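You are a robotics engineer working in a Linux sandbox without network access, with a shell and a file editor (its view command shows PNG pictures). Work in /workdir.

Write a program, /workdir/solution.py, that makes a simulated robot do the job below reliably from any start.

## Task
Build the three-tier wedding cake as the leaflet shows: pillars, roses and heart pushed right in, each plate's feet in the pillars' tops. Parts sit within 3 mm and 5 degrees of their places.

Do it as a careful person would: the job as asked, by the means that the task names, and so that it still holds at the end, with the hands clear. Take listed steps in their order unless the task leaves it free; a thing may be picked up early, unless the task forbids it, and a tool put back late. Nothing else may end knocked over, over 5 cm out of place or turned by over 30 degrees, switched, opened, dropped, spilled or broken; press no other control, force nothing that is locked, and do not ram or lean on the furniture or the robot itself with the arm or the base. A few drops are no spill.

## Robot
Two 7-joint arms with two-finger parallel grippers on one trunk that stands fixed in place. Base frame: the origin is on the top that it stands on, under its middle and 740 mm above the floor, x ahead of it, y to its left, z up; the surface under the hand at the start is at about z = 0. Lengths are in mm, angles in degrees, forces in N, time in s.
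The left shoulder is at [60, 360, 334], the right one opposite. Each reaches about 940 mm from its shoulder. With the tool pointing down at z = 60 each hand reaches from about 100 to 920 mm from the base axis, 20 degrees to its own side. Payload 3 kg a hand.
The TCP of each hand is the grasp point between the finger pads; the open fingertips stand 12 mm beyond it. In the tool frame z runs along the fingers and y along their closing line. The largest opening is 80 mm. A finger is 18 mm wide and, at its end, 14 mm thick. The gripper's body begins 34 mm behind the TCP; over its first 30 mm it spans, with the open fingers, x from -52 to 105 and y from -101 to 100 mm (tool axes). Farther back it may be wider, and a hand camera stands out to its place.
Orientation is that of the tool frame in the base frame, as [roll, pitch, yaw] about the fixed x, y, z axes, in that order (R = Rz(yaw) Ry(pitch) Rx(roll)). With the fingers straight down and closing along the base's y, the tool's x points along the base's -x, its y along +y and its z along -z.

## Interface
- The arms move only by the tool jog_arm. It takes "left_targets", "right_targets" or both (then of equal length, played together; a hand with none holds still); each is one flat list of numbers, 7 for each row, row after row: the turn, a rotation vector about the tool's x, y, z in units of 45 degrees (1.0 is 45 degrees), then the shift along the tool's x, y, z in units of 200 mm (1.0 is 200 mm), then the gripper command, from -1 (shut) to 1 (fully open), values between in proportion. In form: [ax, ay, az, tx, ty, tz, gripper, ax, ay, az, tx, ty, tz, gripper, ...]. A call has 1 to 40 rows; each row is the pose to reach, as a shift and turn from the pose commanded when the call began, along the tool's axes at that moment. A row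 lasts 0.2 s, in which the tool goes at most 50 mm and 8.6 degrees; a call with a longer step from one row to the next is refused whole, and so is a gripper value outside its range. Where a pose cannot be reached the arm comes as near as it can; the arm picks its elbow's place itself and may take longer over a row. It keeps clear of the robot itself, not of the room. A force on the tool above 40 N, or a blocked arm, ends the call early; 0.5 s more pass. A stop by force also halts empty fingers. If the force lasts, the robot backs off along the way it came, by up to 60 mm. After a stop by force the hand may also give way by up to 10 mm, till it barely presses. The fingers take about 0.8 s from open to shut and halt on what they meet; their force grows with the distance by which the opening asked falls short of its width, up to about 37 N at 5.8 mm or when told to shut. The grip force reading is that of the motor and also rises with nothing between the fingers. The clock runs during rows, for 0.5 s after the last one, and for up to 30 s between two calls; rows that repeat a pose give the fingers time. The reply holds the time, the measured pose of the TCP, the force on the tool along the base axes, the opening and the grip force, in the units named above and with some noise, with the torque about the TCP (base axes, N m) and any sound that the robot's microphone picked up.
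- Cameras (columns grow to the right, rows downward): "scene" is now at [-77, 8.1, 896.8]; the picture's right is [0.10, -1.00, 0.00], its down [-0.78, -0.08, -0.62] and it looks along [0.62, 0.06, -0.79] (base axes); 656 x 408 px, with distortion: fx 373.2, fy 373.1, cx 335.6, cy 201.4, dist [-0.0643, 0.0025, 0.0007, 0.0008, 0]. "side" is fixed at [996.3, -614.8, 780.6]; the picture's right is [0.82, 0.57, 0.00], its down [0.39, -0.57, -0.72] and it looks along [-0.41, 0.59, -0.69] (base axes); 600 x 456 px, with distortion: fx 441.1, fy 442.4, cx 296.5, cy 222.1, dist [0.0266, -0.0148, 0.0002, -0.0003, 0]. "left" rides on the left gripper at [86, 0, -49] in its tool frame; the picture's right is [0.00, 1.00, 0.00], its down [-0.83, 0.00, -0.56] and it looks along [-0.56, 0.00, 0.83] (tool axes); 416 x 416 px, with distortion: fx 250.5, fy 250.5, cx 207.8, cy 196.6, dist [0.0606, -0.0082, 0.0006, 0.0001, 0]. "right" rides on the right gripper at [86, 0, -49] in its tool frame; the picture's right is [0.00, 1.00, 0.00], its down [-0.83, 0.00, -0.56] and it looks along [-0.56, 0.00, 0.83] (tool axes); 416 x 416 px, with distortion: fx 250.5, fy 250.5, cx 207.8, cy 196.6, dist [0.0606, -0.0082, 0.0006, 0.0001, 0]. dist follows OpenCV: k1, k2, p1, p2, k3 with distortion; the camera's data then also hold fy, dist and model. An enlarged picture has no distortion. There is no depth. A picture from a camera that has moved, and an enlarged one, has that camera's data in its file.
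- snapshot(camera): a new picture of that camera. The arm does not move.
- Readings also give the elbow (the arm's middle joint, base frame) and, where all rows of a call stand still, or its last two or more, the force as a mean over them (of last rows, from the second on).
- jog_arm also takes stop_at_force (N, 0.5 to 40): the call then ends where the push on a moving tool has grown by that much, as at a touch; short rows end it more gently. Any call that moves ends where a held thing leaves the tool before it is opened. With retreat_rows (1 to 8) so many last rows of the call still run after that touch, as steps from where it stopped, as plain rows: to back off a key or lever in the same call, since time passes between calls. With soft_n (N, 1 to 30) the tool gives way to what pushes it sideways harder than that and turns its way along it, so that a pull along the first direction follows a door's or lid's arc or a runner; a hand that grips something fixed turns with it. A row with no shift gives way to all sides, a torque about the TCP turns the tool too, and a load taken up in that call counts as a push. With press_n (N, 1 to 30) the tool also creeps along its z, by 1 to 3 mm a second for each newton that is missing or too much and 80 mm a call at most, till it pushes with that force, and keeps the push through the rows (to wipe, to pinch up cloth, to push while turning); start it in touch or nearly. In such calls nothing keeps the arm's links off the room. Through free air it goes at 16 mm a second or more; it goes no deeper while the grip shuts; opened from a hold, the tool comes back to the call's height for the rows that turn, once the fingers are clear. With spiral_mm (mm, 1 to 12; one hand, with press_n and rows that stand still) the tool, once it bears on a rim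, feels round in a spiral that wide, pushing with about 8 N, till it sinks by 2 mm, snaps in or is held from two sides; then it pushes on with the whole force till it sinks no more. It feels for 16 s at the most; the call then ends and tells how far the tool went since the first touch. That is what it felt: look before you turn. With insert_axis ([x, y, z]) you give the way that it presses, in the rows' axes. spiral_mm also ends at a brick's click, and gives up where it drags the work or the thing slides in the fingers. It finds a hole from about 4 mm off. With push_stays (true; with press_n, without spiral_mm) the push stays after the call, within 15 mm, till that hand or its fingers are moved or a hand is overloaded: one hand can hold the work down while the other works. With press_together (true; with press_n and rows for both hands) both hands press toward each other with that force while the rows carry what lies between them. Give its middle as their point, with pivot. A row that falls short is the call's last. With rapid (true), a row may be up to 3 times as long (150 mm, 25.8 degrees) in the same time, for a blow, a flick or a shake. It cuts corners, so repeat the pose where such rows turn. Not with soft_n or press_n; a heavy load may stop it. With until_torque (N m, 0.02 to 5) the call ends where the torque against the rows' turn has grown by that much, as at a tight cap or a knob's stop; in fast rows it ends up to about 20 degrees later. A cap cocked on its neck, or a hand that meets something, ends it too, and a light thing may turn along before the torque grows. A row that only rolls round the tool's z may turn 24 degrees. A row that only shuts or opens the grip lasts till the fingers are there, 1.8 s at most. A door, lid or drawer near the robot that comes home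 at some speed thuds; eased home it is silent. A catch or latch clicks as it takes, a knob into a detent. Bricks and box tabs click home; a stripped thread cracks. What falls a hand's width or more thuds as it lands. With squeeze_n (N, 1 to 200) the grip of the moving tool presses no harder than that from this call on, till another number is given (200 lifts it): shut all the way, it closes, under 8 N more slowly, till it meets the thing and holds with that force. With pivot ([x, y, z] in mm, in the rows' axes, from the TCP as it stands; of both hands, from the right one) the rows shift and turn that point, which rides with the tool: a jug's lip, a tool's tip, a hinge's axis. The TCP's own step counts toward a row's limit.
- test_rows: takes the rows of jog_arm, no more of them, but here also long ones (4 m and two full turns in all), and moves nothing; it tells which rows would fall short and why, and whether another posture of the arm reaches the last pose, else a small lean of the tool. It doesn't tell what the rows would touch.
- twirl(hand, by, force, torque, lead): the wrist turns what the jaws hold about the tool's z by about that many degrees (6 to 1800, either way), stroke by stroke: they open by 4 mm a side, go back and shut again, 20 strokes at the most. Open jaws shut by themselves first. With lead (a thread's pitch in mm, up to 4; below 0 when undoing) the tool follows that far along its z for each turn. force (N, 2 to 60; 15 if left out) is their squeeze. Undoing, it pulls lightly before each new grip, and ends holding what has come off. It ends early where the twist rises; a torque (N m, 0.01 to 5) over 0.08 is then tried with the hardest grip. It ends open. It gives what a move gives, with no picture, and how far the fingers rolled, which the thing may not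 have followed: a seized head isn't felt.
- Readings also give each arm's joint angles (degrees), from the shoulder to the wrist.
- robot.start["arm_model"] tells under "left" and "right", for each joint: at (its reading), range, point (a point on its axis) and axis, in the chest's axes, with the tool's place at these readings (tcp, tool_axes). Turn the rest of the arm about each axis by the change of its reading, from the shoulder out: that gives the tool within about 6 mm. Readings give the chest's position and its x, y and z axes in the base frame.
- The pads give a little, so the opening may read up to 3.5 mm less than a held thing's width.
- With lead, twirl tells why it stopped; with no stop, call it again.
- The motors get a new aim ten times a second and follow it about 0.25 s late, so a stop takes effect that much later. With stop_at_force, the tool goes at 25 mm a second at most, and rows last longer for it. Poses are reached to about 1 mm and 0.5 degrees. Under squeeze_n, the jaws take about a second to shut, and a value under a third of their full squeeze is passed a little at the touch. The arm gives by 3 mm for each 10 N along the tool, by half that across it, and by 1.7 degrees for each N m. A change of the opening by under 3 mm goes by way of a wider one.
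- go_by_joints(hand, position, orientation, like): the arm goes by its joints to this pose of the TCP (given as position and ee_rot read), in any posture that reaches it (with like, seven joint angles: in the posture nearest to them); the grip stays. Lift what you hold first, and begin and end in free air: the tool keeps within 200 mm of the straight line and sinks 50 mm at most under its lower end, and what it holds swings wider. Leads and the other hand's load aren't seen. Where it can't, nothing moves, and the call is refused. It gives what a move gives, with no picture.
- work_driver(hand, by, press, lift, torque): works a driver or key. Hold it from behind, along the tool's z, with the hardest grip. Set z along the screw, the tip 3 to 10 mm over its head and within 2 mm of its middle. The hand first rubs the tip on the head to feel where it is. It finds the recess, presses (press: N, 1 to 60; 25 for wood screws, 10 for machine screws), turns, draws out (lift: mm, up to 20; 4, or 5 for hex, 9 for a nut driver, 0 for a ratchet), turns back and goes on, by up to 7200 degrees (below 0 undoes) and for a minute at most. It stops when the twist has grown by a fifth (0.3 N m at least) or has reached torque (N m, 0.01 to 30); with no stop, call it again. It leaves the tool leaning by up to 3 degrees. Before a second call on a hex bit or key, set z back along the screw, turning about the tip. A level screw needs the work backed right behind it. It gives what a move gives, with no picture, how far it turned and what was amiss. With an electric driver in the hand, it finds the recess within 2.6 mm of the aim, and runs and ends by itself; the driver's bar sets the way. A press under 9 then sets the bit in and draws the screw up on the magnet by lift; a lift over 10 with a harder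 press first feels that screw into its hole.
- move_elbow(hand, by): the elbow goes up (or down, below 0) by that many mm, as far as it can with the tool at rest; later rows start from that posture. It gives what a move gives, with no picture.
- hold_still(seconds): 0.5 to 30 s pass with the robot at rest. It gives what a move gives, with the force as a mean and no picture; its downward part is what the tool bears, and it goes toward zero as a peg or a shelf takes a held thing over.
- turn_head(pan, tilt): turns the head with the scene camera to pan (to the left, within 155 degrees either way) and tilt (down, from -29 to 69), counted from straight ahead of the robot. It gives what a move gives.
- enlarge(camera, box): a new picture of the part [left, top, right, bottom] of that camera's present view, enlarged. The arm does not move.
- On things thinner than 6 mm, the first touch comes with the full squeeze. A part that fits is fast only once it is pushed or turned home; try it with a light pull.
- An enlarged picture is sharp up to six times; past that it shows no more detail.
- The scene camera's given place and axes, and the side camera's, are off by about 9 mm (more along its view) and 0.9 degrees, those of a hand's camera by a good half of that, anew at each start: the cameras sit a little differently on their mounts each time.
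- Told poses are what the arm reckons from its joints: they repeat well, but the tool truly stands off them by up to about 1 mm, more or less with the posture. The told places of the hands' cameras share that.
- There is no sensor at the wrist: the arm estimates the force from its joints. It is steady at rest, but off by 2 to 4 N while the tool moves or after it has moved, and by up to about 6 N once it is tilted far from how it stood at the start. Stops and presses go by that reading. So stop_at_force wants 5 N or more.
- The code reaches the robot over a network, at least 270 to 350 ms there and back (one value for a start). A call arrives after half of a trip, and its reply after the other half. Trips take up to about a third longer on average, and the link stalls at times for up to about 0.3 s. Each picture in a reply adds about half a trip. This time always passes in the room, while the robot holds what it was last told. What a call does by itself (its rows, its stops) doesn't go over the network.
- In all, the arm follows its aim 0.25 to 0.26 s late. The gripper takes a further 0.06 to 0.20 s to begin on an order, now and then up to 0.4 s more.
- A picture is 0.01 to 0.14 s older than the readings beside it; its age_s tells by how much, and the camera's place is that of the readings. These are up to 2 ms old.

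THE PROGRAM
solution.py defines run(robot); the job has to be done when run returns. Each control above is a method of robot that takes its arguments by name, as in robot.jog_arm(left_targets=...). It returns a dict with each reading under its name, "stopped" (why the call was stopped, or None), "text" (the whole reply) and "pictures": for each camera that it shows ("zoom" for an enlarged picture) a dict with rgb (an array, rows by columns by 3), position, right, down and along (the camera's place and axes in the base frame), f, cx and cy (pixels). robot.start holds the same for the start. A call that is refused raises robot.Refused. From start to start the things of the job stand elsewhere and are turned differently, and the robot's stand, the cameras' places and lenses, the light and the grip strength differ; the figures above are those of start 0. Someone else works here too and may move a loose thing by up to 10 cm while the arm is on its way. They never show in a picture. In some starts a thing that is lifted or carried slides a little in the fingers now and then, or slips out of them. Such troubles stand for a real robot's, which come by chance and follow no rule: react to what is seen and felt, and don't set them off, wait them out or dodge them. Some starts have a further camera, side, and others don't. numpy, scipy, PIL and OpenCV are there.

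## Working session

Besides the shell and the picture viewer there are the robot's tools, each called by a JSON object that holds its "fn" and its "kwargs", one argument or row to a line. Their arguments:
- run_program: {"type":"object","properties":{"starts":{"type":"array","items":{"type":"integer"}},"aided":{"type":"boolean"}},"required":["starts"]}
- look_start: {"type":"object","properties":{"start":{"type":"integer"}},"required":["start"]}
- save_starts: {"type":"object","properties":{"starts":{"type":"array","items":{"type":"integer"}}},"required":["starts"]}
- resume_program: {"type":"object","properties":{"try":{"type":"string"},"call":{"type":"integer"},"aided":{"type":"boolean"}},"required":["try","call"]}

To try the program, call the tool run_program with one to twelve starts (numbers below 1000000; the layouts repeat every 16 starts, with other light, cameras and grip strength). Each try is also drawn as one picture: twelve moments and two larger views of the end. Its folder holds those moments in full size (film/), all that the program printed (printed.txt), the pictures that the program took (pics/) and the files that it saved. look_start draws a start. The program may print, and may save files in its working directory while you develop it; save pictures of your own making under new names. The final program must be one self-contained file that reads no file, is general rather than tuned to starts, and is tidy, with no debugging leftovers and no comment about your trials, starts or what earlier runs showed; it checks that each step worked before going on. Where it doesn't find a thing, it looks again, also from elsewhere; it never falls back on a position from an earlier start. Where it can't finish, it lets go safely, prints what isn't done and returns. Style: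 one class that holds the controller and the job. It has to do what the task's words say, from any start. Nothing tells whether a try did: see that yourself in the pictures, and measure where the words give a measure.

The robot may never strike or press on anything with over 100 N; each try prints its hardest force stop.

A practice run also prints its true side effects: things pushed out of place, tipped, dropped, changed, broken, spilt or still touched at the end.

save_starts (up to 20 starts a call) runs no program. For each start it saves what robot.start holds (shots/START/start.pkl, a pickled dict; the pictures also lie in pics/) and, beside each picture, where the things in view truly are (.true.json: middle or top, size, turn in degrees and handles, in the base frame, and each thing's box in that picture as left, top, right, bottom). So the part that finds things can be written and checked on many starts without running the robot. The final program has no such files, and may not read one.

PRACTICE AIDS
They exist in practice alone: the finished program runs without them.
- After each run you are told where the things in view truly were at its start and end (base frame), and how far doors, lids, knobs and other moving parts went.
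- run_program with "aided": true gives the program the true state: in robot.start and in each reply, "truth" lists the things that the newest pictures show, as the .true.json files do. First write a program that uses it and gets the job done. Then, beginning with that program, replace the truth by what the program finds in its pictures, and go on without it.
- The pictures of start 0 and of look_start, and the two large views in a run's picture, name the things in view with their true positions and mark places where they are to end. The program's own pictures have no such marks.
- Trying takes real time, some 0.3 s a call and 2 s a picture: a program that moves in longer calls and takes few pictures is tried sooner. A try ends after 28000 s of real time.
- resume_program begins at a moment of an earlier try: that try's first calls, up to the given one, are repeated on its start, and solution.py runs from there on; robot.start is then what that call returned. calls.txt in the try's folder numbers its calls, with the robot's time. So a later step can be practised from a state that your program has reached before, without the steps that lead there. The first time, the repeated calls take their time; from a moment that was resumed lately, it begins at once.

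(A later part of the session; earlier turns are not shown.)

```bash
cd /workdir && cat src/a_head* src/b_kinds*
```

```text
"""Builds the three-tier wedding cake: roses, tall pillars, middle tier, short pillars, top tier, heart.

Lengths are in mm and angles in degrees. Poses are 4x4 matrices in a world frame whose z = 0 is the table top.
A peg part's frame has its origin at the peg's tip and z along the part; a tier's frame lies in the middle of its
top, with x toward one of its pillars or feet.
"""
from itertools import combinations, islice, product
from types import SimpleNamespace

import cv2
import numpy as np
from scipy.optimize import least_squares
from scipy.spatial.transform import Rotation


def frame(at=(0, 0, 0), yaw=0, pitch=0, roll=0):
    pose = np.eye(4)
    pose[:3, :3] = Rotation.from_euler("xyz", [roll, pitch, yaw], degrees=True).as_matrix()
    pose[:3, 3] = at
    return pose


def twist(motion):
    """Poses from rows of [shift, rotation vector in degrees]."""
    motion = np.asarray(motion, float)
    poses = np.zeros(motion.shape[:-1] + (4, 4))
    poses[..., :3, :3] = Rotation.from_rotvec(np.radians(motion[..., 3:6])).as_matrix()
    poses[..., :3, 3] = motion[..., :3]
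    poses[..., 3, 3] = 1
    return poses


def moved(pose, by):
    pose = pose.copy()
    pose[:3, 3] += by
    return pose


def carry(pose, points):
    """Points given in a frame (or in each of a stack of frames), expressed in the frame's parent."""
    return np.asarray(points, float) @ np.swapaxes(pose[..., :3, :3], -1, -2) + pose[..., None, :3, 3]


def turn_between(a, b):
    """The rotation vector, in degrees about the axes of a, that turns a into b."""
    return np.degrees(Rotation.from_matrix(a[:3, :3].T @ b[:3, :3]).as_rotvec())


def apart(a, b):
    return norm(a[:3, 3] - b[:3, 3]), norm(turn_between(a, b))


def line(a, b, step=45, turn=8):
    """Evenly spaced poses after a, up to and with b."""
    shift, angle = apart(a, b)
    parts = np.arange(1, max(1, int(np.ceil(max(shift / step, angle / turn)))) + 1)[:, None]
    motion = np.r_[(inv(a) @ b)[:3, 3], turn_between(a, b)]
    return list(a @ twist(motion * parts / len(parts)))


def glide(a, b):
    """Closely spaced poses after a, up to and with b, on a straight line that begins and ends slowly."""
    parts = np.linspace(0, 1, int(6 + 1.1 * np.sqrt(apart(a, b)[0]) + apart(a, b)[1] / 8))[1:, None]
    return list(a @ twist(np.r_[(inv(a) @ b)[:3, 3], turn_between(a, b)] * parts ** 2 * (3 - 2 * parts)))


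def spun(pose, toward):
    """The pose turned about its own z until its x points as nearly as it can in a direction."""
    return pose @ frame(yaw=heading(np.asarray(toward) @ pose[:3, :3]))


def tilt(pose):
    """The angle between a frame's z and the vertical."""
    return np.degrees(np.arccos(np.clip(pose[2, 2], -1, 1)))


def heading(vector):
    return np.degrees(np.arctan2(vector[1], vector[0]))


def wrap(angle, period=360):
    return (angle + period / 2) % period - period / 2


def ring(radius, count, z=0, start=0):
    angles = np.radians(start + np.arange(count) * 360 / count)
    return np.c_[radius * np.cos(angles), radius * np.sin(angles), np.full(count, z)]


def lattice(*axes):
    return np.stack(np.meshgrid(*axes, indexing="ij"), -1).reshape(-1, len(axes)).astype(float)


def shell(low, high, spacing, margin):
    """Points over the faces of a box, each with the margin that it has to keep from obstacles."""
    points = lattice(*[np.linspace(a, b, int(np.ceil((b - a) / spacing)) + 1) for a, b in zip(low, high)])
    points = points[((points == low) | (points == high)).any(1)]
    return np.c_[points, np.full(len(points), margin)]


def box(pose, half):
    return SimpleNamespace(into=inv(pose), half=np.array(half, float), round=False, pad=0)


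def drum(pose, radius, low, high, pad=0):
    return SimpleNamespace(into=inv(pose @ frame((0, 0, (low + high) / 2))), round=True, pad=pad,
                           half=np.array([radius, (high - low) / 2]))


def distance(solid, points):
    """The signed distance of points from a box or drum."""
    local = np.abs(carry(solid.into, points))
    if solid.round:
        local = np.c_[np.hypot(local[:, 0], local[:, 1]), local[:, 2]]
    out = local - solid.half
    return np.sqrt((np.maximum(out, 0) ** 2).sum(1)) + np.minimum(out.max(1), 0) - solid.pad


norm, inv = np.linalg.norm, np.linalg.inv
HANDS = ("left", "right")
OTHER = {"left": "right", "right": "left"}
SIDE = {"left": 1, "right": -1}
UP = np.array([0.0, 0.0, 1.0])
DOWN = np.diag([-1.0, 1.0, -1.0, 1.0])
TABLE = box(frame((500, 0, -100)), (2000, 2000, 100))
TABLE_TOP = box(frame((510, 40, 0)), (335, 600, 500))
WALL = box(frame((500, 1190, 0)), (2000, 500, 2000))
NEAR_SIDE = box(frame((200, 0, 140)), (200, 600, 140))

# The gripper in its tool frame: palm, housing, side box, camera, flange and its handle, and one finger.
PALM = np.concatenate([shell(*part) for part in [
    ((-21, -100, -50), (21, 100, -34), 13, 3), ((-30, -103, -110), (30, 103, -55), 19, 4),
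    ((-53, -19, -84), (-29, 19, -44), 13, 3), ((72, -16, -84), (108, 16, -48), 12, 4),
    ((-42, -42, -185), (42, 42, -110), 21, 6), ((-30, -98, -160), (30, 98, -110), 25, 6)]])
FINGER = np.concatenate([shell((-9, 0, -6), (9, 13.5, 12.3), 6.5, 1), shell((-10, 10, -34), (10, 25, -20), 8, 1.5)])
PAD, PAD_MIDDLE = lattice((-9, 9), [0], (-5, 12.3)), 3.6
# Spheres round the forearm: distance back from the wrist, offset to the inner side, radius.
FOREARM = np.array([(0, -10, 50), (0, 40, 48), (0, 88, 48), (50, 100, 42), (100, 100, 42), (150, 75, 45),
                    (200, 35, 55), (250, 0, 62), (310, 0, 62), (380, 0, 65)], float)


def turned(*profile, at=(0, 0, 0)):
    """A convex solid of revolution about z from pairs of height and radius, as its corner points."""
    return np.concatenate([ring(radius, 20 if radius < 30 else 48, z) for z, radius in profile]) + at


def slab(pose, half):
    return carry(pose, lattice(*[(-size, size) for size in half]))


def scatter(pieces):
    """Sixty points spread through convex pieces."""
    chance = np.random.default_rng(0)
    sizes = np.array([np.sort(np.ptp(piece, axis=0))[1:].prod() for piece in pieces])
    chosen = [pieces[i] for i in chance.choice(len(pieces), 60, p=sizes / sizes.sum())]
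    return np.array([chance.dirichlet((0.7, 0.7, 0.7)) @ chance.choice(piece, 3, replace=False) for piece in chosen])


def kind(name, colour, pieces, solids, stances, core=None, **more):
    """What is known of a sort of thing: convex pieces for its outline, solids for its bulk, the ways it can rest.

    Its colour is looked for at the points of its core; a glimpse is the share of them that tells its pose.
    """
    core = scatter(pieces) if core is None else core
    bulk = np.concatenate([piece[::max(len(piece) // 16, 1)] for piece in pieces])
    _, width, length = np.sort(np.ptp(np.concatenate(pieces), axis=0))
    more = {"faces": [], "grips": [], "leanings": [], "count": 1, "sure": 0.3, "slender": 5, "glimpse": 0.3,
            "round": False, "peg": 0, **more}
    return SimpleNamespace(name=name, colour=colour, pieces=pieces, solids=solids, stances=stances, core=core,
                           width=width, length=length, middle=core.mean(0), bulk=np.c_[bulk, np.ones(len(bulk))],
                           **more)


def grounded(sort, stance):
    """Whether a thing touches the level that it is on in this stance, and is not borne by a block or riser."""
    return carry(stance, sort.bulk[:, :3])[:, 2].min() < 3


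def grips_across(height, width, opening, spins, leans=(0, 15, 30, 42, 52, 62, 75, 90), cost=0, final=True, top=np.inf):
    """Grips across a part's axis at this height, or lower if the pads would reach over top, at various leans from it.

    The part can be put in with the grips that have a family; those of one family differ only by a turn about it.
    """
    grips = []
    for spin, depth, lean in product(spins, (PAD_MIDDLE, 8), sorted({*leans, *np.negative(leans)})):
        tool = frame((0, 0, 0), spin, lean) @ DOWN @ frame((0, 0, -depth))
        grips.append(SimpleNamespace(tool=moved(tool, min(height, top - carry(tool, PAD)[:, 2].max()) * UP),
                                     width=width, opening=opening, family=(lean, depth, width) if final else None,
                                     cost=cost + 0.6 * min(abs(lean), 90) + 4 * (depth - PAD_MIDDLE)))
    return grips


def peg_part(name, colour, pieces, peg, lying, **more):
    """A part with a peg: it stands in its block or on its tip, or it lies with its tip at a height and a slope.

    After a fall it may also lean on something, with one end on the table.
    """
    solids = [drum(np.eye(4), np.hypot(x, y).max(), z.min(), z.max()) for x, y, z in map(np.transpose, pieces)]
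    yaws = [0] if more["round"] else range(0, 180, 12)
    stances = [frame((0, 0, z), yaw) for z in (BLOCK_HEIGHT - peg, 0) for yaw in yaws]
    stances += [frame((0, 0, lying[0]), yaw, 0, lying[1]) for yaw in range(0, 360, 12)]
    leanings = [frame((0, 0, -carry(frame(roll=slope), np.concatenate(pieces))[:, 2].min()), yaw, 0, slope)
                for slope, yaw in product((48, 68, 112), range(0, 360, 12))]
    return kind(name, colour, pieces, solids, stances, peg=peg, leanings=leanings, **more)


def pillar(name, colour, peg, height, **more):
    pieces = [turned((0, 3), (6, 5.9), (peg, 5.9)), turned((peg, 13), (peg + 4.5, 13)),
              turned((peg + 4.5, 10.5), (peg + 8.5, 10.5)), turned((peg + 8.5, 9), (height - 11, 9)),
              turned((height - 12, 9), (height - 8, 12), (height, 12))]
    grips = grips_across(height - 23, 17.5, 33, SPINS, top=height - 11)
    grips += grips_across(height - 23, 17.5, 33, SPINS, (105, 120, 135), final=False)
    grips += grips_across(peg - 14, 11.8, 26, SPINS, (45, 60, 75, 90, 105, 120, 135), cost=20, final=False)
    grips += [SimpleNamespace(tool=frame((0, 0, (peg + height) / 2), spin, 0, roll) @ frame((0, 0, -18)), family=None,
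                              width=height - peg, opening=height - peg + 11, cost=110)
              for spin, roll in product(range(0, 360, 5), (90, -90))]
    return peg_part(name, colour, pieces, peg, (13.5, 91), faces=[ring(4.6, 20, height)], height=height, count=3,
                    round=True, grips=grips, squeeze=12, **more)


def tier(name, radius, height, plate, top, sockets, feet=0, riser=0, base=4, **more):
    """A cake of this radius and height on a plate; top is the height of its top where it waits on its riser."""
    pieces = [turned((-height, radius), (-4.5, radius), (0, radius - 3)),
              turned((-height - base, plate), (-height, plate))]
    solids = [drum(np.eye(4), radius + 1, -height, 0), drum(np.eye(4), plate, -height - base, -height)]
    stances = [frame((0, 0, top), 180)]
    if feet:
        pieces += [turned((-FOOT, 2.3), (0, 3.2), at=at) for at in ring(feet, 3, -height - base)]
        solids.append(drum(np.eye(4), riser, -top, -height - base))
        stances.append(frame((0, 0, height + base + FOOT), 180))
    return kind(name, "pale", pieces, solids, stances, radius=radius, plate=plate, top=top, height=height + base,
                sockets=sockets, round=True, sure=0.5, **more)


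def block(name, half):
    stances = [frame((0, 0, half[2]), yaw) for yaw in range(0, 180, 6)]
    core = lattice(np.linspace(-0.92, 0.92, 12), np.linspace(-0.85, 0.85, 5), [0.5]) * half
    return kind(name, "wood", [slab(frame(), half)], [box(frame(), half)], stances, core,
                faces=[slab(frame(), half)[1::2]], sure=0.42)


BLOCK_HEIGHT, FOOT, SPINS = 44, 7, range(0, 360, 15)
TALL_SEATS, ROSE_SEATS, SHORT_SEATS, HEART_SEAT = ring(48, 3), ring(79, 3, start=60), ring(32, 3), np.zeros((1, 3))
BOTTOM = tier("bottom tier", 100, 76, 122, 88, np.r_[TALL_SEATS, ROSE_SEATS], base=12, bores=[7.7] * 3 + [4.9] * 3)
MIDDLE = tier("middle tier", 65, 55, 79, 95, SHORT_SEATS, feet=48, riser=52, bores=[7.7] * 3)
TOP = tier("top tier", 38.5, 45, 53.5, 85, HEART_SEAT, feet=32, riser=39, bores=[4.9], squeeze=4.5, grips=[
    SimpleNamespace(tool=frame((0, 0, -15), yaw) @ DOWN, width=70, opening=80, cost=0) for yaw in range(0, 360, 60)])
TALL = pillar("tall pillar", "pale", 36, 96, tier=BOTTOM, seats=TALL_SEATS, sure=0.45)
SHORT = pillar("short pillar", "gold", 28, 73, tier=MIDDLE, seats=SHORT_SEATS)
ROSE = peg_part("rose", "rose", [turned((0, 1.5), (3, 3), (22, 3)), turned((22, 8), (27, 9)),
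                                 turned((27, 9), (35, 14.5), (43, 16.6), (47, 14), (49, 8))],
                22, (3, 72), tier=BOTTOM, seats=ROSE_SEATS, count=3, round=True, squeeze=12,
                grips=grips_across(41, 32, 45, SPINS))
HALF_HEART = np.r_[turned((-2.75, 12.5), (2.75, 12.5))[:, [0, 2, 1]] + (11.5, 0, 62.5), [(0, -2.75, 36), (0, 2.75, 36)]]
HEART = peg_part("heart", "gold", [turned((0, 1.5), (3, 3), (40, 3)), turned((22, 8), (25, 8), (27, 4)),
                                   HALF_HEART, HALF_HEART * (-1, 1, 1)],
                 22, (10, 95), tier=TOP, seats=HEART_SEAT, round=False, squeeze=12, slender=15,
                 grips=grips_across(59, 5, 24, (0, 180)) + grips_across(62, 48, 60, (90, 270), cost=40))
PILLAR_BLOCK = block("pillar block", (95, 55, BLOCK_HEIGHT / 2))
FLOWER_BLOCK = block("flower block", (125, 30, BLOCK_HEIGHT / 2))
BOARD = frame((30, 0, 133), 0, -26.5), (1.5, 210, 148.5)
LEAFLET = kind("leaflet", "pale", [slab(*BOARD)], [box(*BOARD), box(frame((-55, 0, 100)), (45, 160, 100))],
               [frame(yaw=yaw) for yaw in range(-45, 46, 5)], glimpse=0.95)
KINDS = BOTTOM, MIDDLE, LEAFLET, TOP, PILLAR_BLOCK, FLOWER_BLOCK, ROSE, SHORT, HEART, TALL

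HOVER = 25  # how high over its place a thing is first looked at
CRADLE_GAP = 60  # the opening of the fingers that hold the middle tier's plate between their sides
CLEAR, SNUG = 10, -8  # how far off its rim those fingers stand before and while they hold it
LEANS = 30, 27, 24.5, 22, 19  # how far they lean from the vertical, to bear it from below
RIBBON = -44  # the height of the middle of the ribbon round the middle tier
# Where to look for things: hand, point, slants, range and directions of view; first the whole table, then closer.
ANY_WAY = range(0, 360, 30)
STATIONS = [("right", (630, -190, 0), (0, 12), 480, ANY_WAY), ("left", (620, 300, 0), (0, 12), 480, ANY_WAY),
            ("right", (420, -200, 80), (25, 10), 440, range(120, 250, 30))]
STATIONS += [("left" if y > 0 else "right", (x, y, 0), (slant, 12), 420, ANY_WAY)
             for slant in (0, 25) for y in (130, -90, 380, -340) for x in (720, 460)]
```

```bash
cd /workdir && cat src/c_motion*
```

```text
class Setback(Exception):
    """A step did not go as planned."""


class CakeBuilder:
    def __init__(self, robot):
        self.robot = robot
        self.reading = robot.start
        self.random = np.random.default_rng(0)
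        self.things, self.fixtures, self.given_up, self.bumped, self.overviews = [], [], [], [], {}
        self.stopped, self.slips, self.setbacks = None, 0, 0
        self.arms = {hand: self.describe_arm(hand) for hand in HANDS}

    # ---------------------------------------------------------------- the arms

    def describe_arm(self, hand):
        start = self.robot.start
        model, camera = start["arm_model"][hand], start["pictures"][hand]
        chest, tool, lens = np.eye(4), np.eye(4), np.eye(4)
        chest[:3] = np.c_[np.transpose(start["chest axes"]), start["chest position"]]
        tool[:3] = np.c_[np.transpose(model["tool_axes"]), model["tcp"]]
        lens[:3] = np.c_[camera["right"], camera["down"], camera["along"], camera["position"]]
        points = carry(chest, model["point"])
        axes = np.array(model["axis"]) @ chest[:3, :3].T
        axes /= norm(axes, axis=1, keepdims=True)
        screws = np.zeros((7, 4, 4))
        screws[:, :3, :3] = np.cross(np.eye(3), axes[:, None])
        screws[:, :3, 3] = np.cross(points, axes)
        told = frame(start[hand + "_position"], *start[hand + "_ee_rot"][::-1])
        return SimpleNamespace(
            points=points, axes=axes, screws=screws, squares=screws @ screws, tool=chest @ tool,
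            zero=np.array(model["at"]), limits=np.array(model["range"]).T + [[5], [-5]],
            camera=camera, mount=inv(told) @ lens, skew=np.eye(4), focus=1.0, icing=None, bias=np.zeros(3),
            aim=told, gap=80.0, load=None)

    def call(self, control, **arguments):
        reply = getattr(self.robot, control)(**arguments)
        if "left_position" in reply:
            self.reading = reply
        return reply

    def tool(self, hand):
        at = self.reading[hand + "_position"] + self.arms[hand].bias
        return frame(at, *self.reading[hand + "_ee_rot"][::-1])

    def joints(self, hand):
        return np.array(self.reading[hand + "_joint angles"], float)

    def gap(self, hand):
        return self.reading[hand + "_finger_gap"]

    def jog(self, paths, step=45, turn=8, rest=1, **options):
        """Moves one or both tools through their lists of poses. Returns whether the moves went all the way."""
        rows = {}
        for hand, path in paths.items():
            poses = [self.arms[hand].aim] + list(path)
            rows[hand] = [pose for a, b in zip(poses, poses[1:]) for pose in line(a, b, step, turn)]
        count = max(map(len, rows.values())) + rest
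        for first in range(0, count, 40):
            for hand, poses in rows.items():
                arm, targets = self.arms[hand], []
                part = [poses[min(i, len(poses) - 1)] for i in range(first, min(first + 40, count))]
                for pose in part:
                    shift = (inv(arm.aim) @ pose)[:3, 3]
                    targets += [*turn_between(arm.aim, pose) / 45, *shift / 200, arm.gap / 40 - 1]
                options[hand + "_targets"] = [float(value) for value in targets]
                arm.aim = part[-1]
            self.stopped = self.call("jog_arm", **options)["stopped"]
            short = any(np.greater(apart(self.tool(hand), self.arms[hand].aim), (6, 3)).any() for hand in rows)
            if self.stopped or short:
                self.call("hold_still", seconds=0.5)
                for hand in rows:
                    self.arms[hand].aim = self.tool(hand)
                return False
        return True

    def move(self, hand, *path, **options):
        if not self.jog({hand: path}, **options):
            raise Setback(f"the {hand} hand did not get where it should")

    def ease(self, hand, *path, **options):
        """A short, exact move, which takes out what is left between the commanded and the measured pose."""
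        lag = inv(self.tool(hand)) @ self.arms[hand].aim
        return self.jog({hand: [pose @ lag for pose in path]}, **options)

    def grip(self, hand, gap, force=200):
        """Opens or shuts the fingers; shut ones are given time until their opening is steady."""
        self.arms[hand].gap = gap
        self.jog({hand: [self.arms[hand].aim]}, rest=0 if gap else 3, squeeze_n=force)
        for _ in range(0 if gap else 6):
            before = self.gap(hand)
            self.call("hold_still", seconds=0.5)
            if abs(self.gap(hand) - before) < 0.4:
                break

    # ---------------------------------------------------------------- kinematics

    def forward(self, hand, joints):
        """The tool's pose and each joint's place and axis at these joint angles."""
        arm = self.arms[hand]
        angles = np.radians(joints - arm.zero)[:, None, None]
        links = np.eye(4) + np.sin(angles) * arm.screws + (1 - np.cos(angles)) * arm.squares
        links[0, :3, 3] += arm.bias
        for i in range(1, 7):
            links[i] = links[i - 1] @ links[i]
        points = carry(links, arm.points[:, None])[:, 0]
        return links[6] @ arm.tool, points, (links[:, :3, :3] @ arm.axes[:, :, None])[:, :, 0]

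    def inverse(self, hand, goal, joints, swivel=None):
        """Joint angles for a pose, found from the given ones; with swivel the elbow is drawn to that side."""
        low, high = self.arms[hand].limits
        for attempt in range(45):
            pose, points, axes = self.forward(hand, joints)
            spin = cv2.Rodrigues(goal[:3, :3] @ pose[:3, :3].T)[0][:, 0]
            error = np.r_[(goal[:3, 3] - pose[:3, 3]) / 300, spin]
            jacobian = np.r_[np.cross(axes, pose[:3, 3] - points).T / 300, axes.T]
            solver = jacobian.T @ inv(jacobian @ jacobian.T + 1e-3 * np.eye(6))
            change = np.degrees(solver @ error)
            if swivel is not None and attempt < 25:
                pull = (np.array([0, 0, swivel, 0, 0, 0, 0]) - joints) * [0.1, 0, 0.5, 0, 0.2, 0, 0]
                pull += np.maximum(low + 20 - joints, 0) - np.maximum(joints - high + 20, 0)
                change += pull - solver @ jacobian @ pull
            if norm(error) < 3e-3 and np.abs(change).max() < 0.7:
                return joints
            joints = np.clip(joints + change / max(1, np.abs(change).max() / 20), low, high)
        return None

    def roll(self, hand, pose):
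        """Roughly the angle of the last joint at a pose."""
        bearing = heading(pose[:3, 3] - self.arms[hand].points[1])
        return wrap(SIDE[hand] * (heading(pose[:3, 1]) - 90 - bearing) + 45) - 45

    def postures(self, hand, goal):
        """The postures that reach a pose, the more natural ones first."""
        shoulder = self.arms[hand].points[1]
        if norm(goal[:3, 3] - 210 * goal[:3, 2] - shoulder) > 815:
            return
        bearing, roll = -SIDE[hand] * heading(goal[:3, 3] - shoulder), self.roll(hand, goal)
        for swivel in (0, 50, -50):
            for wrist in (roll, -45 + (-150 if roll > -45 else 150)):
                seed = np.clip([bearing, 15, 0, 110, 0, 70, wrist], *self.arms[hand].limits)
                joints = self.inverse(hand, goal, seed, swivel)
                if joints is not None:
                    yield joints
                    break
            else:
                return

    def follow(self, hand, poses, joints):
        """The postures in which the arm would pass along a path, or None if it cannot."""
        way = [joints]
        for a, b in zip(poses, poses[1:]):
            for pose in line(a, b, 45, 15):
                way.append(self.inverse(hand, pose, way[-1]))
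                if way[-1] is None:
                    return None
        return way

    # ---------------------------------------------------------------- clearance and planning

    def limbs(self, hand, joints):
        """Spheres (x, y, z, radius) that cover the forearm and the wrist."""
        pose, points, axes = self.forward(hand, joints)
        back = axes[4] * np.sign(axes[4] @ (points[3] - points[4]))
        forearm = points[4] + FOREARM[:, :2] @ np.array([back, -SIDE[hand] * axes[5]])
        wrist = carry(pose, [(0, 0, -165), (0, 0, -205), (0, 0, -245)])
        return np.r_[np.c_[forearm, FOREARM[:, 2]], np.c_[wrist, np.full(3, 50)]]

    @staticmethod
    def gripper_solids(pose, gap):
        parts = [((0, 0, -42), (21, 100, 8)), ((0, 0, -105), (30, 103, 55)), ((-41, 0, -64), (12, 19, 20))]
        for side in (1, -1):
            parts += [((0, side * (gap / 2 + 7), 3), (9.5, 7.5, 10)), ((0, side * (gap / 2 + 14), -20), (10, 12, 14))]
        return [box(pose @ frame(at), half) for at, half in parts]

    def arm_solids(self, hand, joints=None, pad=20):
        joints = self.joints(hand) if joints is None else joints
        pose = self.forward(hand, joints)[0]
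        solids = [drum(frame(ball[:3]), 0, 0, 0, ball[3]) for ball in self.limbs(hand, joints)]
        solids += self.gripper_solids(pose, self.gap(hand)) + [box(pose @ frame((90, 0, -66)), (18, 16, 18))]
        for solid in solids:
            solid.pad += pad
        return solids

    @staticmethod
    def solids(thing):
        into = inv(thing.pose)
        return [SimpleNamespace(**{**vars(solid), "into": solid.into @ into}) for solid in thing.kind.solids]

    def clutter(self, *spared):
        return [solid for thing in self.things if not any(thing is other for other in spared)
                for solid in self.solids(thing)]

    def obstacles(self, *spared):
        """The table first, then the wall and the things; until the leaflet is found, all the room it might take."""
        return [TABLE, WALL] + self.fixtures + self.clutter(*spared) + ([] if self.having(LEAFLET) else [NEAR_SIDE])

    @staticmethod
    def hand_points(gap, load=None):
        finger = FINGER + [0, gap / 2, 0, 0]
        points = [PALM, finger, finger * [1, -1, 1, 1]]
        if load is not None:
            points.append(np.c_[carry(load.grasp, load.kind.bulk[:, :3]), load.kind.bulk[:, 3]])
        return np.concatenate(points)

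    @staticmethod
    def clearance(balls, solids, pose=np.eye(4), enough=40):
        """The least distance between the solids and spheres that are given in the frame of pose."""
        points, radii = carry(pose, balls[:, :3]), balls[:, 3]
        middle = (points.min(0) + points.max(0))[None] / 2
        extent = (norm(points - middle, axis=1) + radii).max()
        for solid in solids:
            if distance(solid, middle)[0] - extent < enough:
                enough = min(enough, (distance(solid, points) - radii).min())
        return enough

    def plan(self, hand, options, solids, gap=None, spare=10, every_posture=False):
        """Yields the options that the arm can carry out, best first, each with the postures along its path.

        An option has a path of poses and a cost; room of less than spare mm round the hand adds to the cost.
        """
        waiting = sorted(options, key=lambda option: option.cost)
        for option in waiting:
            option.room = None
        while waiting:
            option = waiting.pop(0)
            if option.room is None:
                option.room, points = spare, self.hand_points(getattr(option, "gap", gap or self.gap(hand)))
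                for pose in sorted(option.path, key=lambda pose: pose[2, 3]):
                    if option.room >= 0 and self.clearance(points, solids[:1], pose) >= 0:
                        option.room = self.clearance(points, solids[1:], pose, option.room)
                    else:
                        option.room = -1
                if option.room >= 0:
                    option.cost += 100 * (1 - option.room / spare) ** 2
                    waiting = sorted([option] + waiting, key=lambda option: option.cost)
                continue
            for joints in self.postures(hand, option.path[0]):
                way = self.follow(hand, option.path, joints)
                if way and all(self.clearance(self.limbs(hand, q), solids) > 8 for q in way):
                    yield SimpleNamespace(**vars(option), way=way)
                    if not every_posture:
                        break

    def effort(self, hand, pose):
        """A cost for getting the tool to a pose, which is higher for a twisted wrist and for a long reach.

        After setbacks it is shuffled more and more, so that the next look or grip comes from elsewhere.
        """
        arm, roll, wrist = self.arms[hand], self.roll(hand, pose), pose[:3, 3] - 210 * pose[:3, 2]
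        travel = 0.1 * abs(roll - self.joints(hand)[6]) + 0.03 * norm(pose[:3, 3] - arm.aim[:3, 3])
        stretch = 0.2 * max(norm(wrist - arm.points[1]) - 680, 0) + 0.1 * max(-SIDE[hand] * wrist[1] - 100, 0)
        return travel + stretch + max(abs(roll + 45) - 125, 0) + self.random.uniform(0, 16 * min(self.setbacks, 5))

    def route(self, hand, goal, joints, solids):
        """A way up, across and down to a pose: the poses across, and the posture after them."""
        arm = self.arms[hand]
        points = self.hand_points(self.gap(hand), arm.load)

        def room(q):
            return min(self.clearance(points, solids, self.forward(hand, q)[0], 20),
                       self.clearance(self.limbs(hand, q), solids, enough=20))

        ends = (arm.aim, self.joints(hand)), (goal, joints)
        least = [min(room(q) - 3, 0) for _, q in ends]
        for detour, height in product((False, True), (190, 250, 320, 400, 480)):
            tops, corners = [], []
            for (pose, q), allowed in zip(ends, least):
                for rise in np.linspace(1, 0, 4) * max(height - pose[2, 3], 0):
                    way = self.follow(hand, [pose, moved(pose, rise * UP)], q)
                    if way and all(room(q) >= allowed for q in way[1:]):
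                        break
                tops.append(moved(pose, rise * UP))
                corners.append(way[-1] if way else q)
            if detour:
                corners.insert(1, next(self.postures(hand, self.parking(hand, height))))
            across = [q for a, b in zip(corners, corners[1:])
                      for q in np.linspace(a, b, int(np.abs(b - a).max() / 4) + 3)[1:]]
            need = np.minimum(15, np.minimum(np.arange(len(across)) * 3 + room(corners[0]),
                                             np.arange(len(across))[::-1] * 3 + room(corners[-1])) - 2)
            if all(room(q) >= wanted for q, wanted in zip(across, need)):
                poses = [tops[0]]
                path = [self.forward(hand, q)[0] for q in across[:-1]] + [tops[1]]
                for pose, later in zip(path, path[1:]):
                    if np.greater(apart(poses[-1], later), (45, 8)).any():
                        poses.append(pose)
                return poses + [tops[1]], corners[-1]
        return None

    def travel(self, hand, goal, joints, first=True):
        """Takes the tool round all known things to a pose; the other arm makes way if it has to."""
        arm, other = self.arms[hand], OTHER[hand]
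        route = self.route(hand, goal, joints, self.obstacles() + self.arm_solids(other))
        if route is None and first and not self.is_parked(other):
            self.park(other, first=False)
            route = self.route(hand, goal, joints, self.obstacles() + self.arm_solids(other))
        if route is None:
            raise Setback(f"there is no free way for the {hand} hand")
        poses, posture = route
        arrived = self.jog({hand: poses if norm(poses[0] - arm.aim) > 0.01 else poses[1:]})
        if self.stopped:
            raise Setback(f"the {hand} hand did not get across: {self.stopped}")
        if not arrived or norm(self.limbs(hand, self.joints(hand)) - self.limbs(hand, posture), axis=1).max() > 60:
            angles = Rotation.from_matrix(poses[-1][:3, :3]).as_euler("xyz", degrees=True)
            reply = self.call("go_by_joints", hand=hand, position=(poses[-1][:3, 3] - arm.bias).tolist(),
                              orientation=angles.tolist(), like=posture.tolist())
            arm.aim = self.tool(hand) if reply["stopped"] else poses[-1]
        if apart(self.tool(hand), arm.aim)[0] > 2.5:
            arm.aim = self.tool(hand)
        if norm(goal - arm.aim) > 0.01:
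            self.move(hand, goal)

    @staticmethod
    def parking(hand, height=420):
        return frame((340, 530 * SIDE[hand], max(height, 420))) @ DOWN

    def is_parked(self, hand):
        return apart(self.arms[hand].aim, self.parking(hand))[0] < 5

    def park(self, hand, first=True):
        if not self.is_parked(hand):
            self.travel(hand, self.parking(hand), next(self.postures(hand, self.parking(hand))), first)

    def go(self, hand, option):
        """Goes to the start of a planned path, after parking the other arm if that stands in the path."""
        solids = self.arm_solids(OTHER[hand], pad=30)
        points = self.hand_points(self.gap(hand))
        if any(min(self.clearance(points, solids, self.forward(hand, q)[0]),
                   self.clearance(self.limbs(hand, q), solids)) < 0 for q in option.way):
            self.park(OTHER[hand])
        self.travel(hand, option.path[0], option.way[0])
```

```bash
cd /workdir && cat src/h_tiers* src/i_job* src/z_run*
```

```text
    # ---------------------------------------------------------------- the upper tiers

    def measure(self, tier, view):
        """Where a picture shows a tier, in the frame in which it is expected, and the slope of the line of sight.

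        It goes by the holes in its top and, for the top tier, by its six pink dots. None if they are not seen.
        """
        view = SimpleNamespace(**{**vars(view), "pose": inv(tier.pose) @ view.pose})
        holes, pose = self.holes(view, 0), None
        holes = holes[norm(holes[:, :3], axis=1) < tier.kind.radius]
        if tier.kind is not TOP:
            pose = self.triangle(holes, norm(tier.kind.sockets[0]))
        elif len(holes) == 1:
            dots, red = ring(39, 360, -9), self.redness(view, 2)
            facing = dots[:, :2] @ (view.pose[:2, 3] - holes[0, :2]) > 0
            pink = (self.sample(red, self.project(view, dots + holes[0, :3])) * facing).reshape(6, 60).sum(0)
            pose = frame(holes[0, :3], np.argmax(pink))
        return None if pose is None else (pose, (view.pose - pose)[:3, 3] / view.pose[2, 3])

    def locate(self, tier, *levels):
        """Finds a tier's pose from where both cameras' lines of sight cross; its top is likely at one of the levels."""
        sort, views = tier.kind, self.look_twice(tier.pose[:3, 3], 2.6 * tier.kind.plate, tier)
        tier.pose = frame(tier.pose[:3, 3], 180)
        if not all(self.measure(tier, view) for view in views):
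            tier.pose = self.fit(sort, tier.pose, views, (12, 12, 10, 12, 12, 0), self.clutter(tier), rounds=20)[0]
        sightings = [self.measure(tier, view) for view in views]
        if not all(sightings):
            self.forget(tier)
            raise Setback(f"the {sort.name} is not where it should be")
        (first, one), (second, two) = sightings
        rise = (second - first)[:3, 3] @ (one - two) / norm(one - two) ** 2
        rise = next((level for level in np.subtract(levels, tier.pose[2, 3]) if abs(rise - level) < 2.5), rise)
        yaw, period = heading(first[:3, 0]), 60 if sort is TOP else 120
        yaw = wrap(yaw + wrap(heading(second[:3, 0]) - yaw, 60) / 2, period)
        tier.pose = tier.pose @ frame((first[:3, 3] + second[:3, 3] + rise * (one + two)) / 2, yaw)
        pose, mark = self.fit(sort, tier.pose, views, (3, 3, 1.5, 4, 4, 0), self.clutter(tier), rounds=14)
        tier.pose = pose if tilt(pose) > 3 and mark > 0.35 else frame(tier.pose[:3, 3], heading(tier.pose[:3, 0]))

    def tier_seat(self, sort):
        """Where a tier belongs: on the pillars of the tier below, with half of that one's offset taken out."""
        post = TALL if sort is MIDDLE else SHORT
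        below, bottom = self.having(post.tier)[0].pose, self.having(BOTTOM)[0].pose
        height = below[2, 3] + post.height - post.peg + sort.height
        return frame((*(below + bottom)[:2, 3] / 2, height), heading((below + bottom)[:3, 0]))

    def check_tier(self, tier):
        """Whether a tier that was just located stands with its feet in the pillars' tops; it then counts as placed."""
        seat = self.tier_seat(tier.kind)
        turn = heading(tier.pose[:3, 0]) - heading(seat[:3, 0])
        pose = tier.pose @ frame(yaw=wrap(turn, 60 if tier.kind is TOP else 120) - turn)
        if np.less(apart(pose, seat), (2.5, 4)).all():
            tier.pose = spun(pose, self.having(BOTTOM)[0].pose[:3, 0]) if tier.kind is TOP else pose
            tier.placed = True
        return tier.placed

    def confirm(self, sort):
        """Looks whether a tier that was just let go is in its place."""
        tier = self.add(sort, self.tier_seat(sort))
        self.locate(tier, tier.pose[2, 3])
        if not self.check_tier(tier):
            raise Setback(f"the {sort.name} does not sit on its pillars")

    def waiting_tier(self, sort):
        """Finds a tier that is to be put on; if it is nowhere on the table, it may stand askew on the cake."""
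        try:
            tier = self.loose(sort)[0]
        except Setback:
            tier = self.add(sort, self.tier_seat(sort))
        self.locate(tier, *[pose[2, 3] for pose in sort.stances + [self.tier_seat(sort)]])
        return tier

    def leave_riser(self, tier):
        if abs(tier.pose[2, 3] - tier.kind.top) < 3:
            self.fixtures.append(self.solids(tier)[-1])

    @staticmethod
    def cradle(pose, hold, out):
        """The tool's pose when the sides of its open fingers stand out mm off the rim of the middle tier's plate.

        hold gives the side that they come from, their lean, the depth beyond the TCP at which the rim touches
        them, and a spin of 180 if the camera is to be on the inside.
        """
        reach = np.sqrt(MIDDLE.plate ** 2 - (CRADLE_GAP / 2) ** 2) + out
        rim = pose @ frame(yaw=hold.side) @ frame((reach, 0, 2 - MIDDLE.height), 180, -hold.lean)
        return rim @ DOWN @ frame((9, 0, -hold.depth), hold.spin)

    def best_cradle(self, tier, stages):
        """The best options, by hand, for both hands to hold the middle tier between them through these stages."""
        pairs, depth = [], max(1, 13.5 + MIDDLE.height - tier.pose[2, 3])
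        for lean, bearing, spins in product(LEANS, range(0, 360, 6), ((0, 0), (180, 0), (0, 180))):
            if -25 < wrap(bearing + heading(tier.pose[:3, 0]) - 90) + 90 < 205:
                pairs.append([])
                for hand, side, spin in zip(HANDS, (bearing, bearing + 180), spins):
                    hold = SimpleNamespace(side=side, lean=lean, depth=depth, spin=spin)
                    hold.path = [self.cradle(pose, hold, out) for pose, out in stages]
                    strain = max(abs(self.roll(hand, hold.path[1]) + 45) - 110, 0)
                    bumps = sum(apart(hold.path[0], pose)[1] < 20 for pose in self.bumped)
                    hold.cost = (LEANS[0] - lean) ** 2 + spin / 5 + strain + 100 * bumps
                    pairs[-1].append(hold)
        solids, least, best = self.obstacles(tier), np.inf, None
        for pair in sorted(pairs, key=lambda pair: pair[0].cost + pair[1].cost):
            if pair[0].cost + pair[1].cost >= least:
                break
            plans = [self.plan(hand, [option], solids, CRADLE_GAP, 12, True) for hand, option in zip(HANDS, pair)]
            for (i, left), (j, right) in product(*map(enumerate, plans)):
                ways = [[hold.way[int(n)] for n in np.linspace(0, len(hold.way) - 1, 10)] for hold in (left, right)]
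                room = min(self.clearance(self.limbs("left", one), self.arm_solids("right", two, 0), enough=70)
                           for one, two in zip(*ways))
                cost = left.cost + right.cost + (70 - room) ** 2 / 40 + 20 * (bool(i) + bool(j))
                if room > 15 and cost < least:
                    least, best = cost, {"left": left, "right": right}
        return best

    def sag(self, hand, pose):
        """How far below a pose the cradled middle tier hangs at three spots of the pink ribbon on one hand's side."""
        view = self.photo(hand, self.centre(MIDDLE, pose), 240)
        facing, heights, sags = heading(view.pose[:3, 3] - pose[:3, 3]), np.arange(-68, -25, 0.25), []
        for turn in -20, 0, 20:
            spots = carry(frame(pose[:3, 3], facing + turn), lattice([60], range(-6, 7, 2), heights))
            red = self.sample(self.redness(view, 0.5), self.project(view, spots)).reshape(-1, len(heights)).mean(0)
            band = np.convolve(red - np.median(red), np.full(45, 1 / 45), "same")
            sags.append(RIBBON - heights[band.argmax()] if band.max() > 0.1 else np.inf)
        return sags

    def mount_middle(self, sort):
        """Carries the middle tier by the rim of its plate, pressed lightly between both hands, onto the pillars."""
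        tier = self.waiting_tier(sort)
        if self.check_tier(tier):
            return
        found, seat = tier.pose, self.tier_seat(sort)
        start = frame(carry(found, [-sort.height * UP])[0] + sort.height * UP, heading(found[:3, 0]))
        lifted, over = moved(start, (seat[2, 3] + HOVER - start[2, 3]) * UP), moved(seat, HOVER * UP)
        raised, low, across = moved(start, (FOOT + 2) * UP), moved(seat, (FOOT + 1) * UP), glide(lifted, over)
        stages = [(moved(start, 90 * UP), CLEAR), (moved(start, 40 * UP), CLEAR), (start, CLEAR), (start, SNUG)]
        stages += [(pose, SNUG) for pose in [lifted] + across[5::6] + [over, low]]
        pair = self.best_cradle(tier, stages + [(low, CLEAR), (moved(low, 90 * UP), CLEAR)])
        if pair is None:
            raise Setback("the hands cannot get at the middle tier from both sides")
        snug = SNUG - min(self.slips + max(25 - pair["left"].lean, 0) / 3, 2.5)

        def both(poses, out=snug, **options):
            paths = {hand: [self.cradle(pose, hold, out) for pose in poses] for hand, hold in pair.items()}
            return self.jog(paths, **options)

        def sags(pose):
            return np.array([self.sag(hand, pose) for hand, hold in pair.items() if not hold.spin])

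        def squeeze(pose, out=snug):
            return both([pose], 1, step=3) and both([pose], out / 2, step=0.4) and both([pose], out, step=0.2)

        def loosen(pose):
            """Opens slowly, so that the tier stays in the middle while it springs back and slides down."""
            both([pose], 1, step=0.25)
            both([pose], CLEAR, step=2)

        def leave(pose):
            both([moved(pose, 90 * UP)], CLEAR, step=20)

        def give_up(pose, reason):
            self.slips += 1
            loosen(pose)
            leave(pose)
            raise Setback(reason)

        self.park("right")
        for hand in HANDS:
            self.arms[hand].gap = CRADLE_GAP
            self.travel(hand, pair[hand].path[0], pair[hand].way[0])
        self.refit(tier, [self.photo(hand, self.centre(sort, start), 240) for hand in HANDS])
        if apart(tier.pose, found)[0] > 3:
            raise Setback("the middle tier was moved")
        if not (both([moved(start, 30 * UP)], CLEAR) and both([start], CLEAR, step=5, stop_at_force=8)):
            leave(start)
            self.bumped += [hold.path[0] for hold in pair.values()]
            self.given_up = []
            self.forget(tier)
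            raise Setback("the hands met something beside the middle tier")
        lifts = squeeze(start) and both(glide(start, raised), rest=10)
        if not lifts or np.median(np.abs(sags(raised)), 1).max() > 4.5:
            give_up(raised, "the middle tier did not come up between the hands")
        self.forget(tier)
        self.leave_riser(tier)
        if not both(glide(raised, lifted) + across):
            both([lifted], step=15, turn=2)
            back = raised if np.median(sags(lifted)) < 9 else lifted
            both([back], step=5, stop_at_force=6)
            give_up(back, "the middle tier could not be carried to the cake")
        sag = np.median(sags(over))
        if sag > 12:
            give_up(over, "the middle tier slipped from between the hands")
        low = moved(low, max(sag, 0) * UP)
        both(glide(over, low), rest=2)
        loosen(low)
        for out in -2, -4, SNUG:
            if np.abs(sags(seat)).max() < 1.8:
                break
            low = moved(seat, 3 * UP)
            squeeze(low, out)
            loosen(low)
        leave(low)
        self.confirm(sort)

    def feet_show(self, before, after, pose):
        """How plainly feet have appeared under the top tier, between two pictures taken from one place."""
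        points = (ring(32, 3, -TOP.height)[:, None] + lattice((-1, 0, 1), (-1, 0, 1), (-5, -4, -3))).reshape(-1, 3)
        old, new = (self.sample(view.rgb, self.project(view, carry(pose, points))) + 25 for view in (before, after))
        return np.abs(np.log(new / old)).mean()

    def placings(self, hand, grasp):
        """Yields the ways to stand the top tier, held like this, on its pillars."""
        options = []
        for turn in (0, 120, -120):
            seat = self.tier_seat(TOP) @ frame(yaw=turn)
            path = [moved(seat @ inv(grasp), rise * UP) for rise in (FOOT + HOVER, 0, 60)]
            options.append(SimpleNamespace(path=path, seat=seat, cost=abs(turn) + self.effort(hand, path[1])))
        return self.plan(hand, options, self.obstacles(*self.having(TOP)), gap=80)

    def mount_top(self, sort):
        """Takes the top tier gently by its sides, makes sure of where its feet are and stands it on the pillars."""
        if not self.carriers(sort):
            tier = self.waiting_tier(sort)
            choice = next(((hand, option) for hand in self.nearer_first(tier.pose[:3, 3])
                           for option in self.approaches(hand, tier)
                           if any(self.placings(hand, inv(option.grip.tool)))), None)
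            if choice is None:
                raise Setback("the top tier cannot be reached")
            self.take(choice[0], tier, choice[1])
            self.leave_riser(tier)
        hand = self.carriers(sort)[0]
        load = self.arms[hand].load
        work = next(self.placings(hand, load.grasp), None)
        if work is None:
            raise Setback("the top tier cannot be put on as it is held")
        feet, levels = work.seat[:3, 3] + (15 - sort.height) * UP, []
        eyes = self.post_lookout(hand, work, feet, None, (90, 94, 87), range(0, 360, 60))
        if len(eyes) < 2:
            raise Setback("the top tier's feet cannot be watched")
        for rise in FOOT + 9, FOOT + 3:
            views = [self.photo(eye, feet + 20 * UP, 150) for eye in eyes]
            self.gauge(hand, views)
            held = self.tool(hand) @ load.grasp
            levels.append(views[1])
            if tilt(held) > 10 or len(levels) == 1 and held[2, 3] < work.seat[2, 3] + FOOT + HOVER - 8:
                raise Setback("the top tier shifted in the fingers")
            if len(levels) == 2:
                right, wrong = (self.feet_show(*levels, held @ frame(yaw=yaw)) for yaw in (0, 60))
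                if wrong > 1.5 * right:
                    load.grasp = load.grasp @ frame(yaw=np.copysign(60, wrap(180 - heading(load.origin[:3, 0]))))
                if right < 1.5 * wrong:
                    raise Setback("the top tier's feet are not over the pillars")
            self.ease(hand, moved(work.seat, rise * UP) @ inv(load.grasp), step=8, turn=3, rest=2)
        self.ease(hand, moved(work.seat, (FOOT - 2) * UP) @ inv(load.grasp), step=1, stop_at_force=5)
        self.let_go(hand)
        self.confirm(sort)

    # ---------------------------------------------------------------- the job

    def recover(self):
        """After a setback: opens empty fingers; if setbacks go on, puts the load down and checks the cake's place."""
        for hand, arm in self.arms.items():
            if np.greater(apart(self.tool(hand), arm.aim), (6, 3)).any():
                arm.aim = self.tool(hand)
            if arm.load is not None:
                arm.load.failures += 1
                if not self.holds(hand):
                    self.let_go(hand, back=0)
                elif arm.load.failures > 3:
                    self.set_down(hand)
        if self.setbacks % 4 == 3 and any(thing.placed for thing in self.things):
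            self.find_cake()

    def persist(self, step, *arguments, tries=10):
        """Runs a step until it works, or raises its last setback."""
        for attempt in range(tries):
            self.setbacks = attempt
            try:
                if attempt:
                    self.recover()
                return step(*arguments)
            except (Setback, self.robot.Refused, ValueError, cv2.error) as trouble:
                print(f"Setback: {trouble}")
                reason = str(trouble)
        raise Setback(reason)

    def withdraw(self, hand):
        if self.arms[hand].load is not None:
            self.set_down(hand)
        self.park(hand)

    def clear_hands(self):
        for hand in HANDS:
            try:
                self.persist(self.withdraw, hand, tries=3)
            except Setback as trouble:
                print(f"The {hand} hand is not clear: {trouble}")

    def build(self):
        steps = [(self.mount_part, ROSE), (self.mount_part, TALL), (self.mount_middle, MIDDLE),
                 (self.mount_part, SHORT), (self.mount_top, TOP), (self.mount_part, HEART)]
        try:
            self.persist(self.orient, tries=5)
            try:
                self.persist(self.make_room, tries=4)
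            except Setback:
                self.clear_hands()
            for step, sort in steps:
                while sum(thing.placed for thing in self.having(sort)) < sort.count:
                    self.persist(step, sort)
        except Setback as trouble:
            print(f"Giving up: {trouble}")
        self.clear_hands()
        undone = [sort.name for _, sort in steps if sum(thing.placed for thing in self.having(sort)) < sort.count]
        print("Not done: " + ", ".join(undone) if undone else "The cake is built.")


def run(robot):
    CakeBuilder(robot).build()
```

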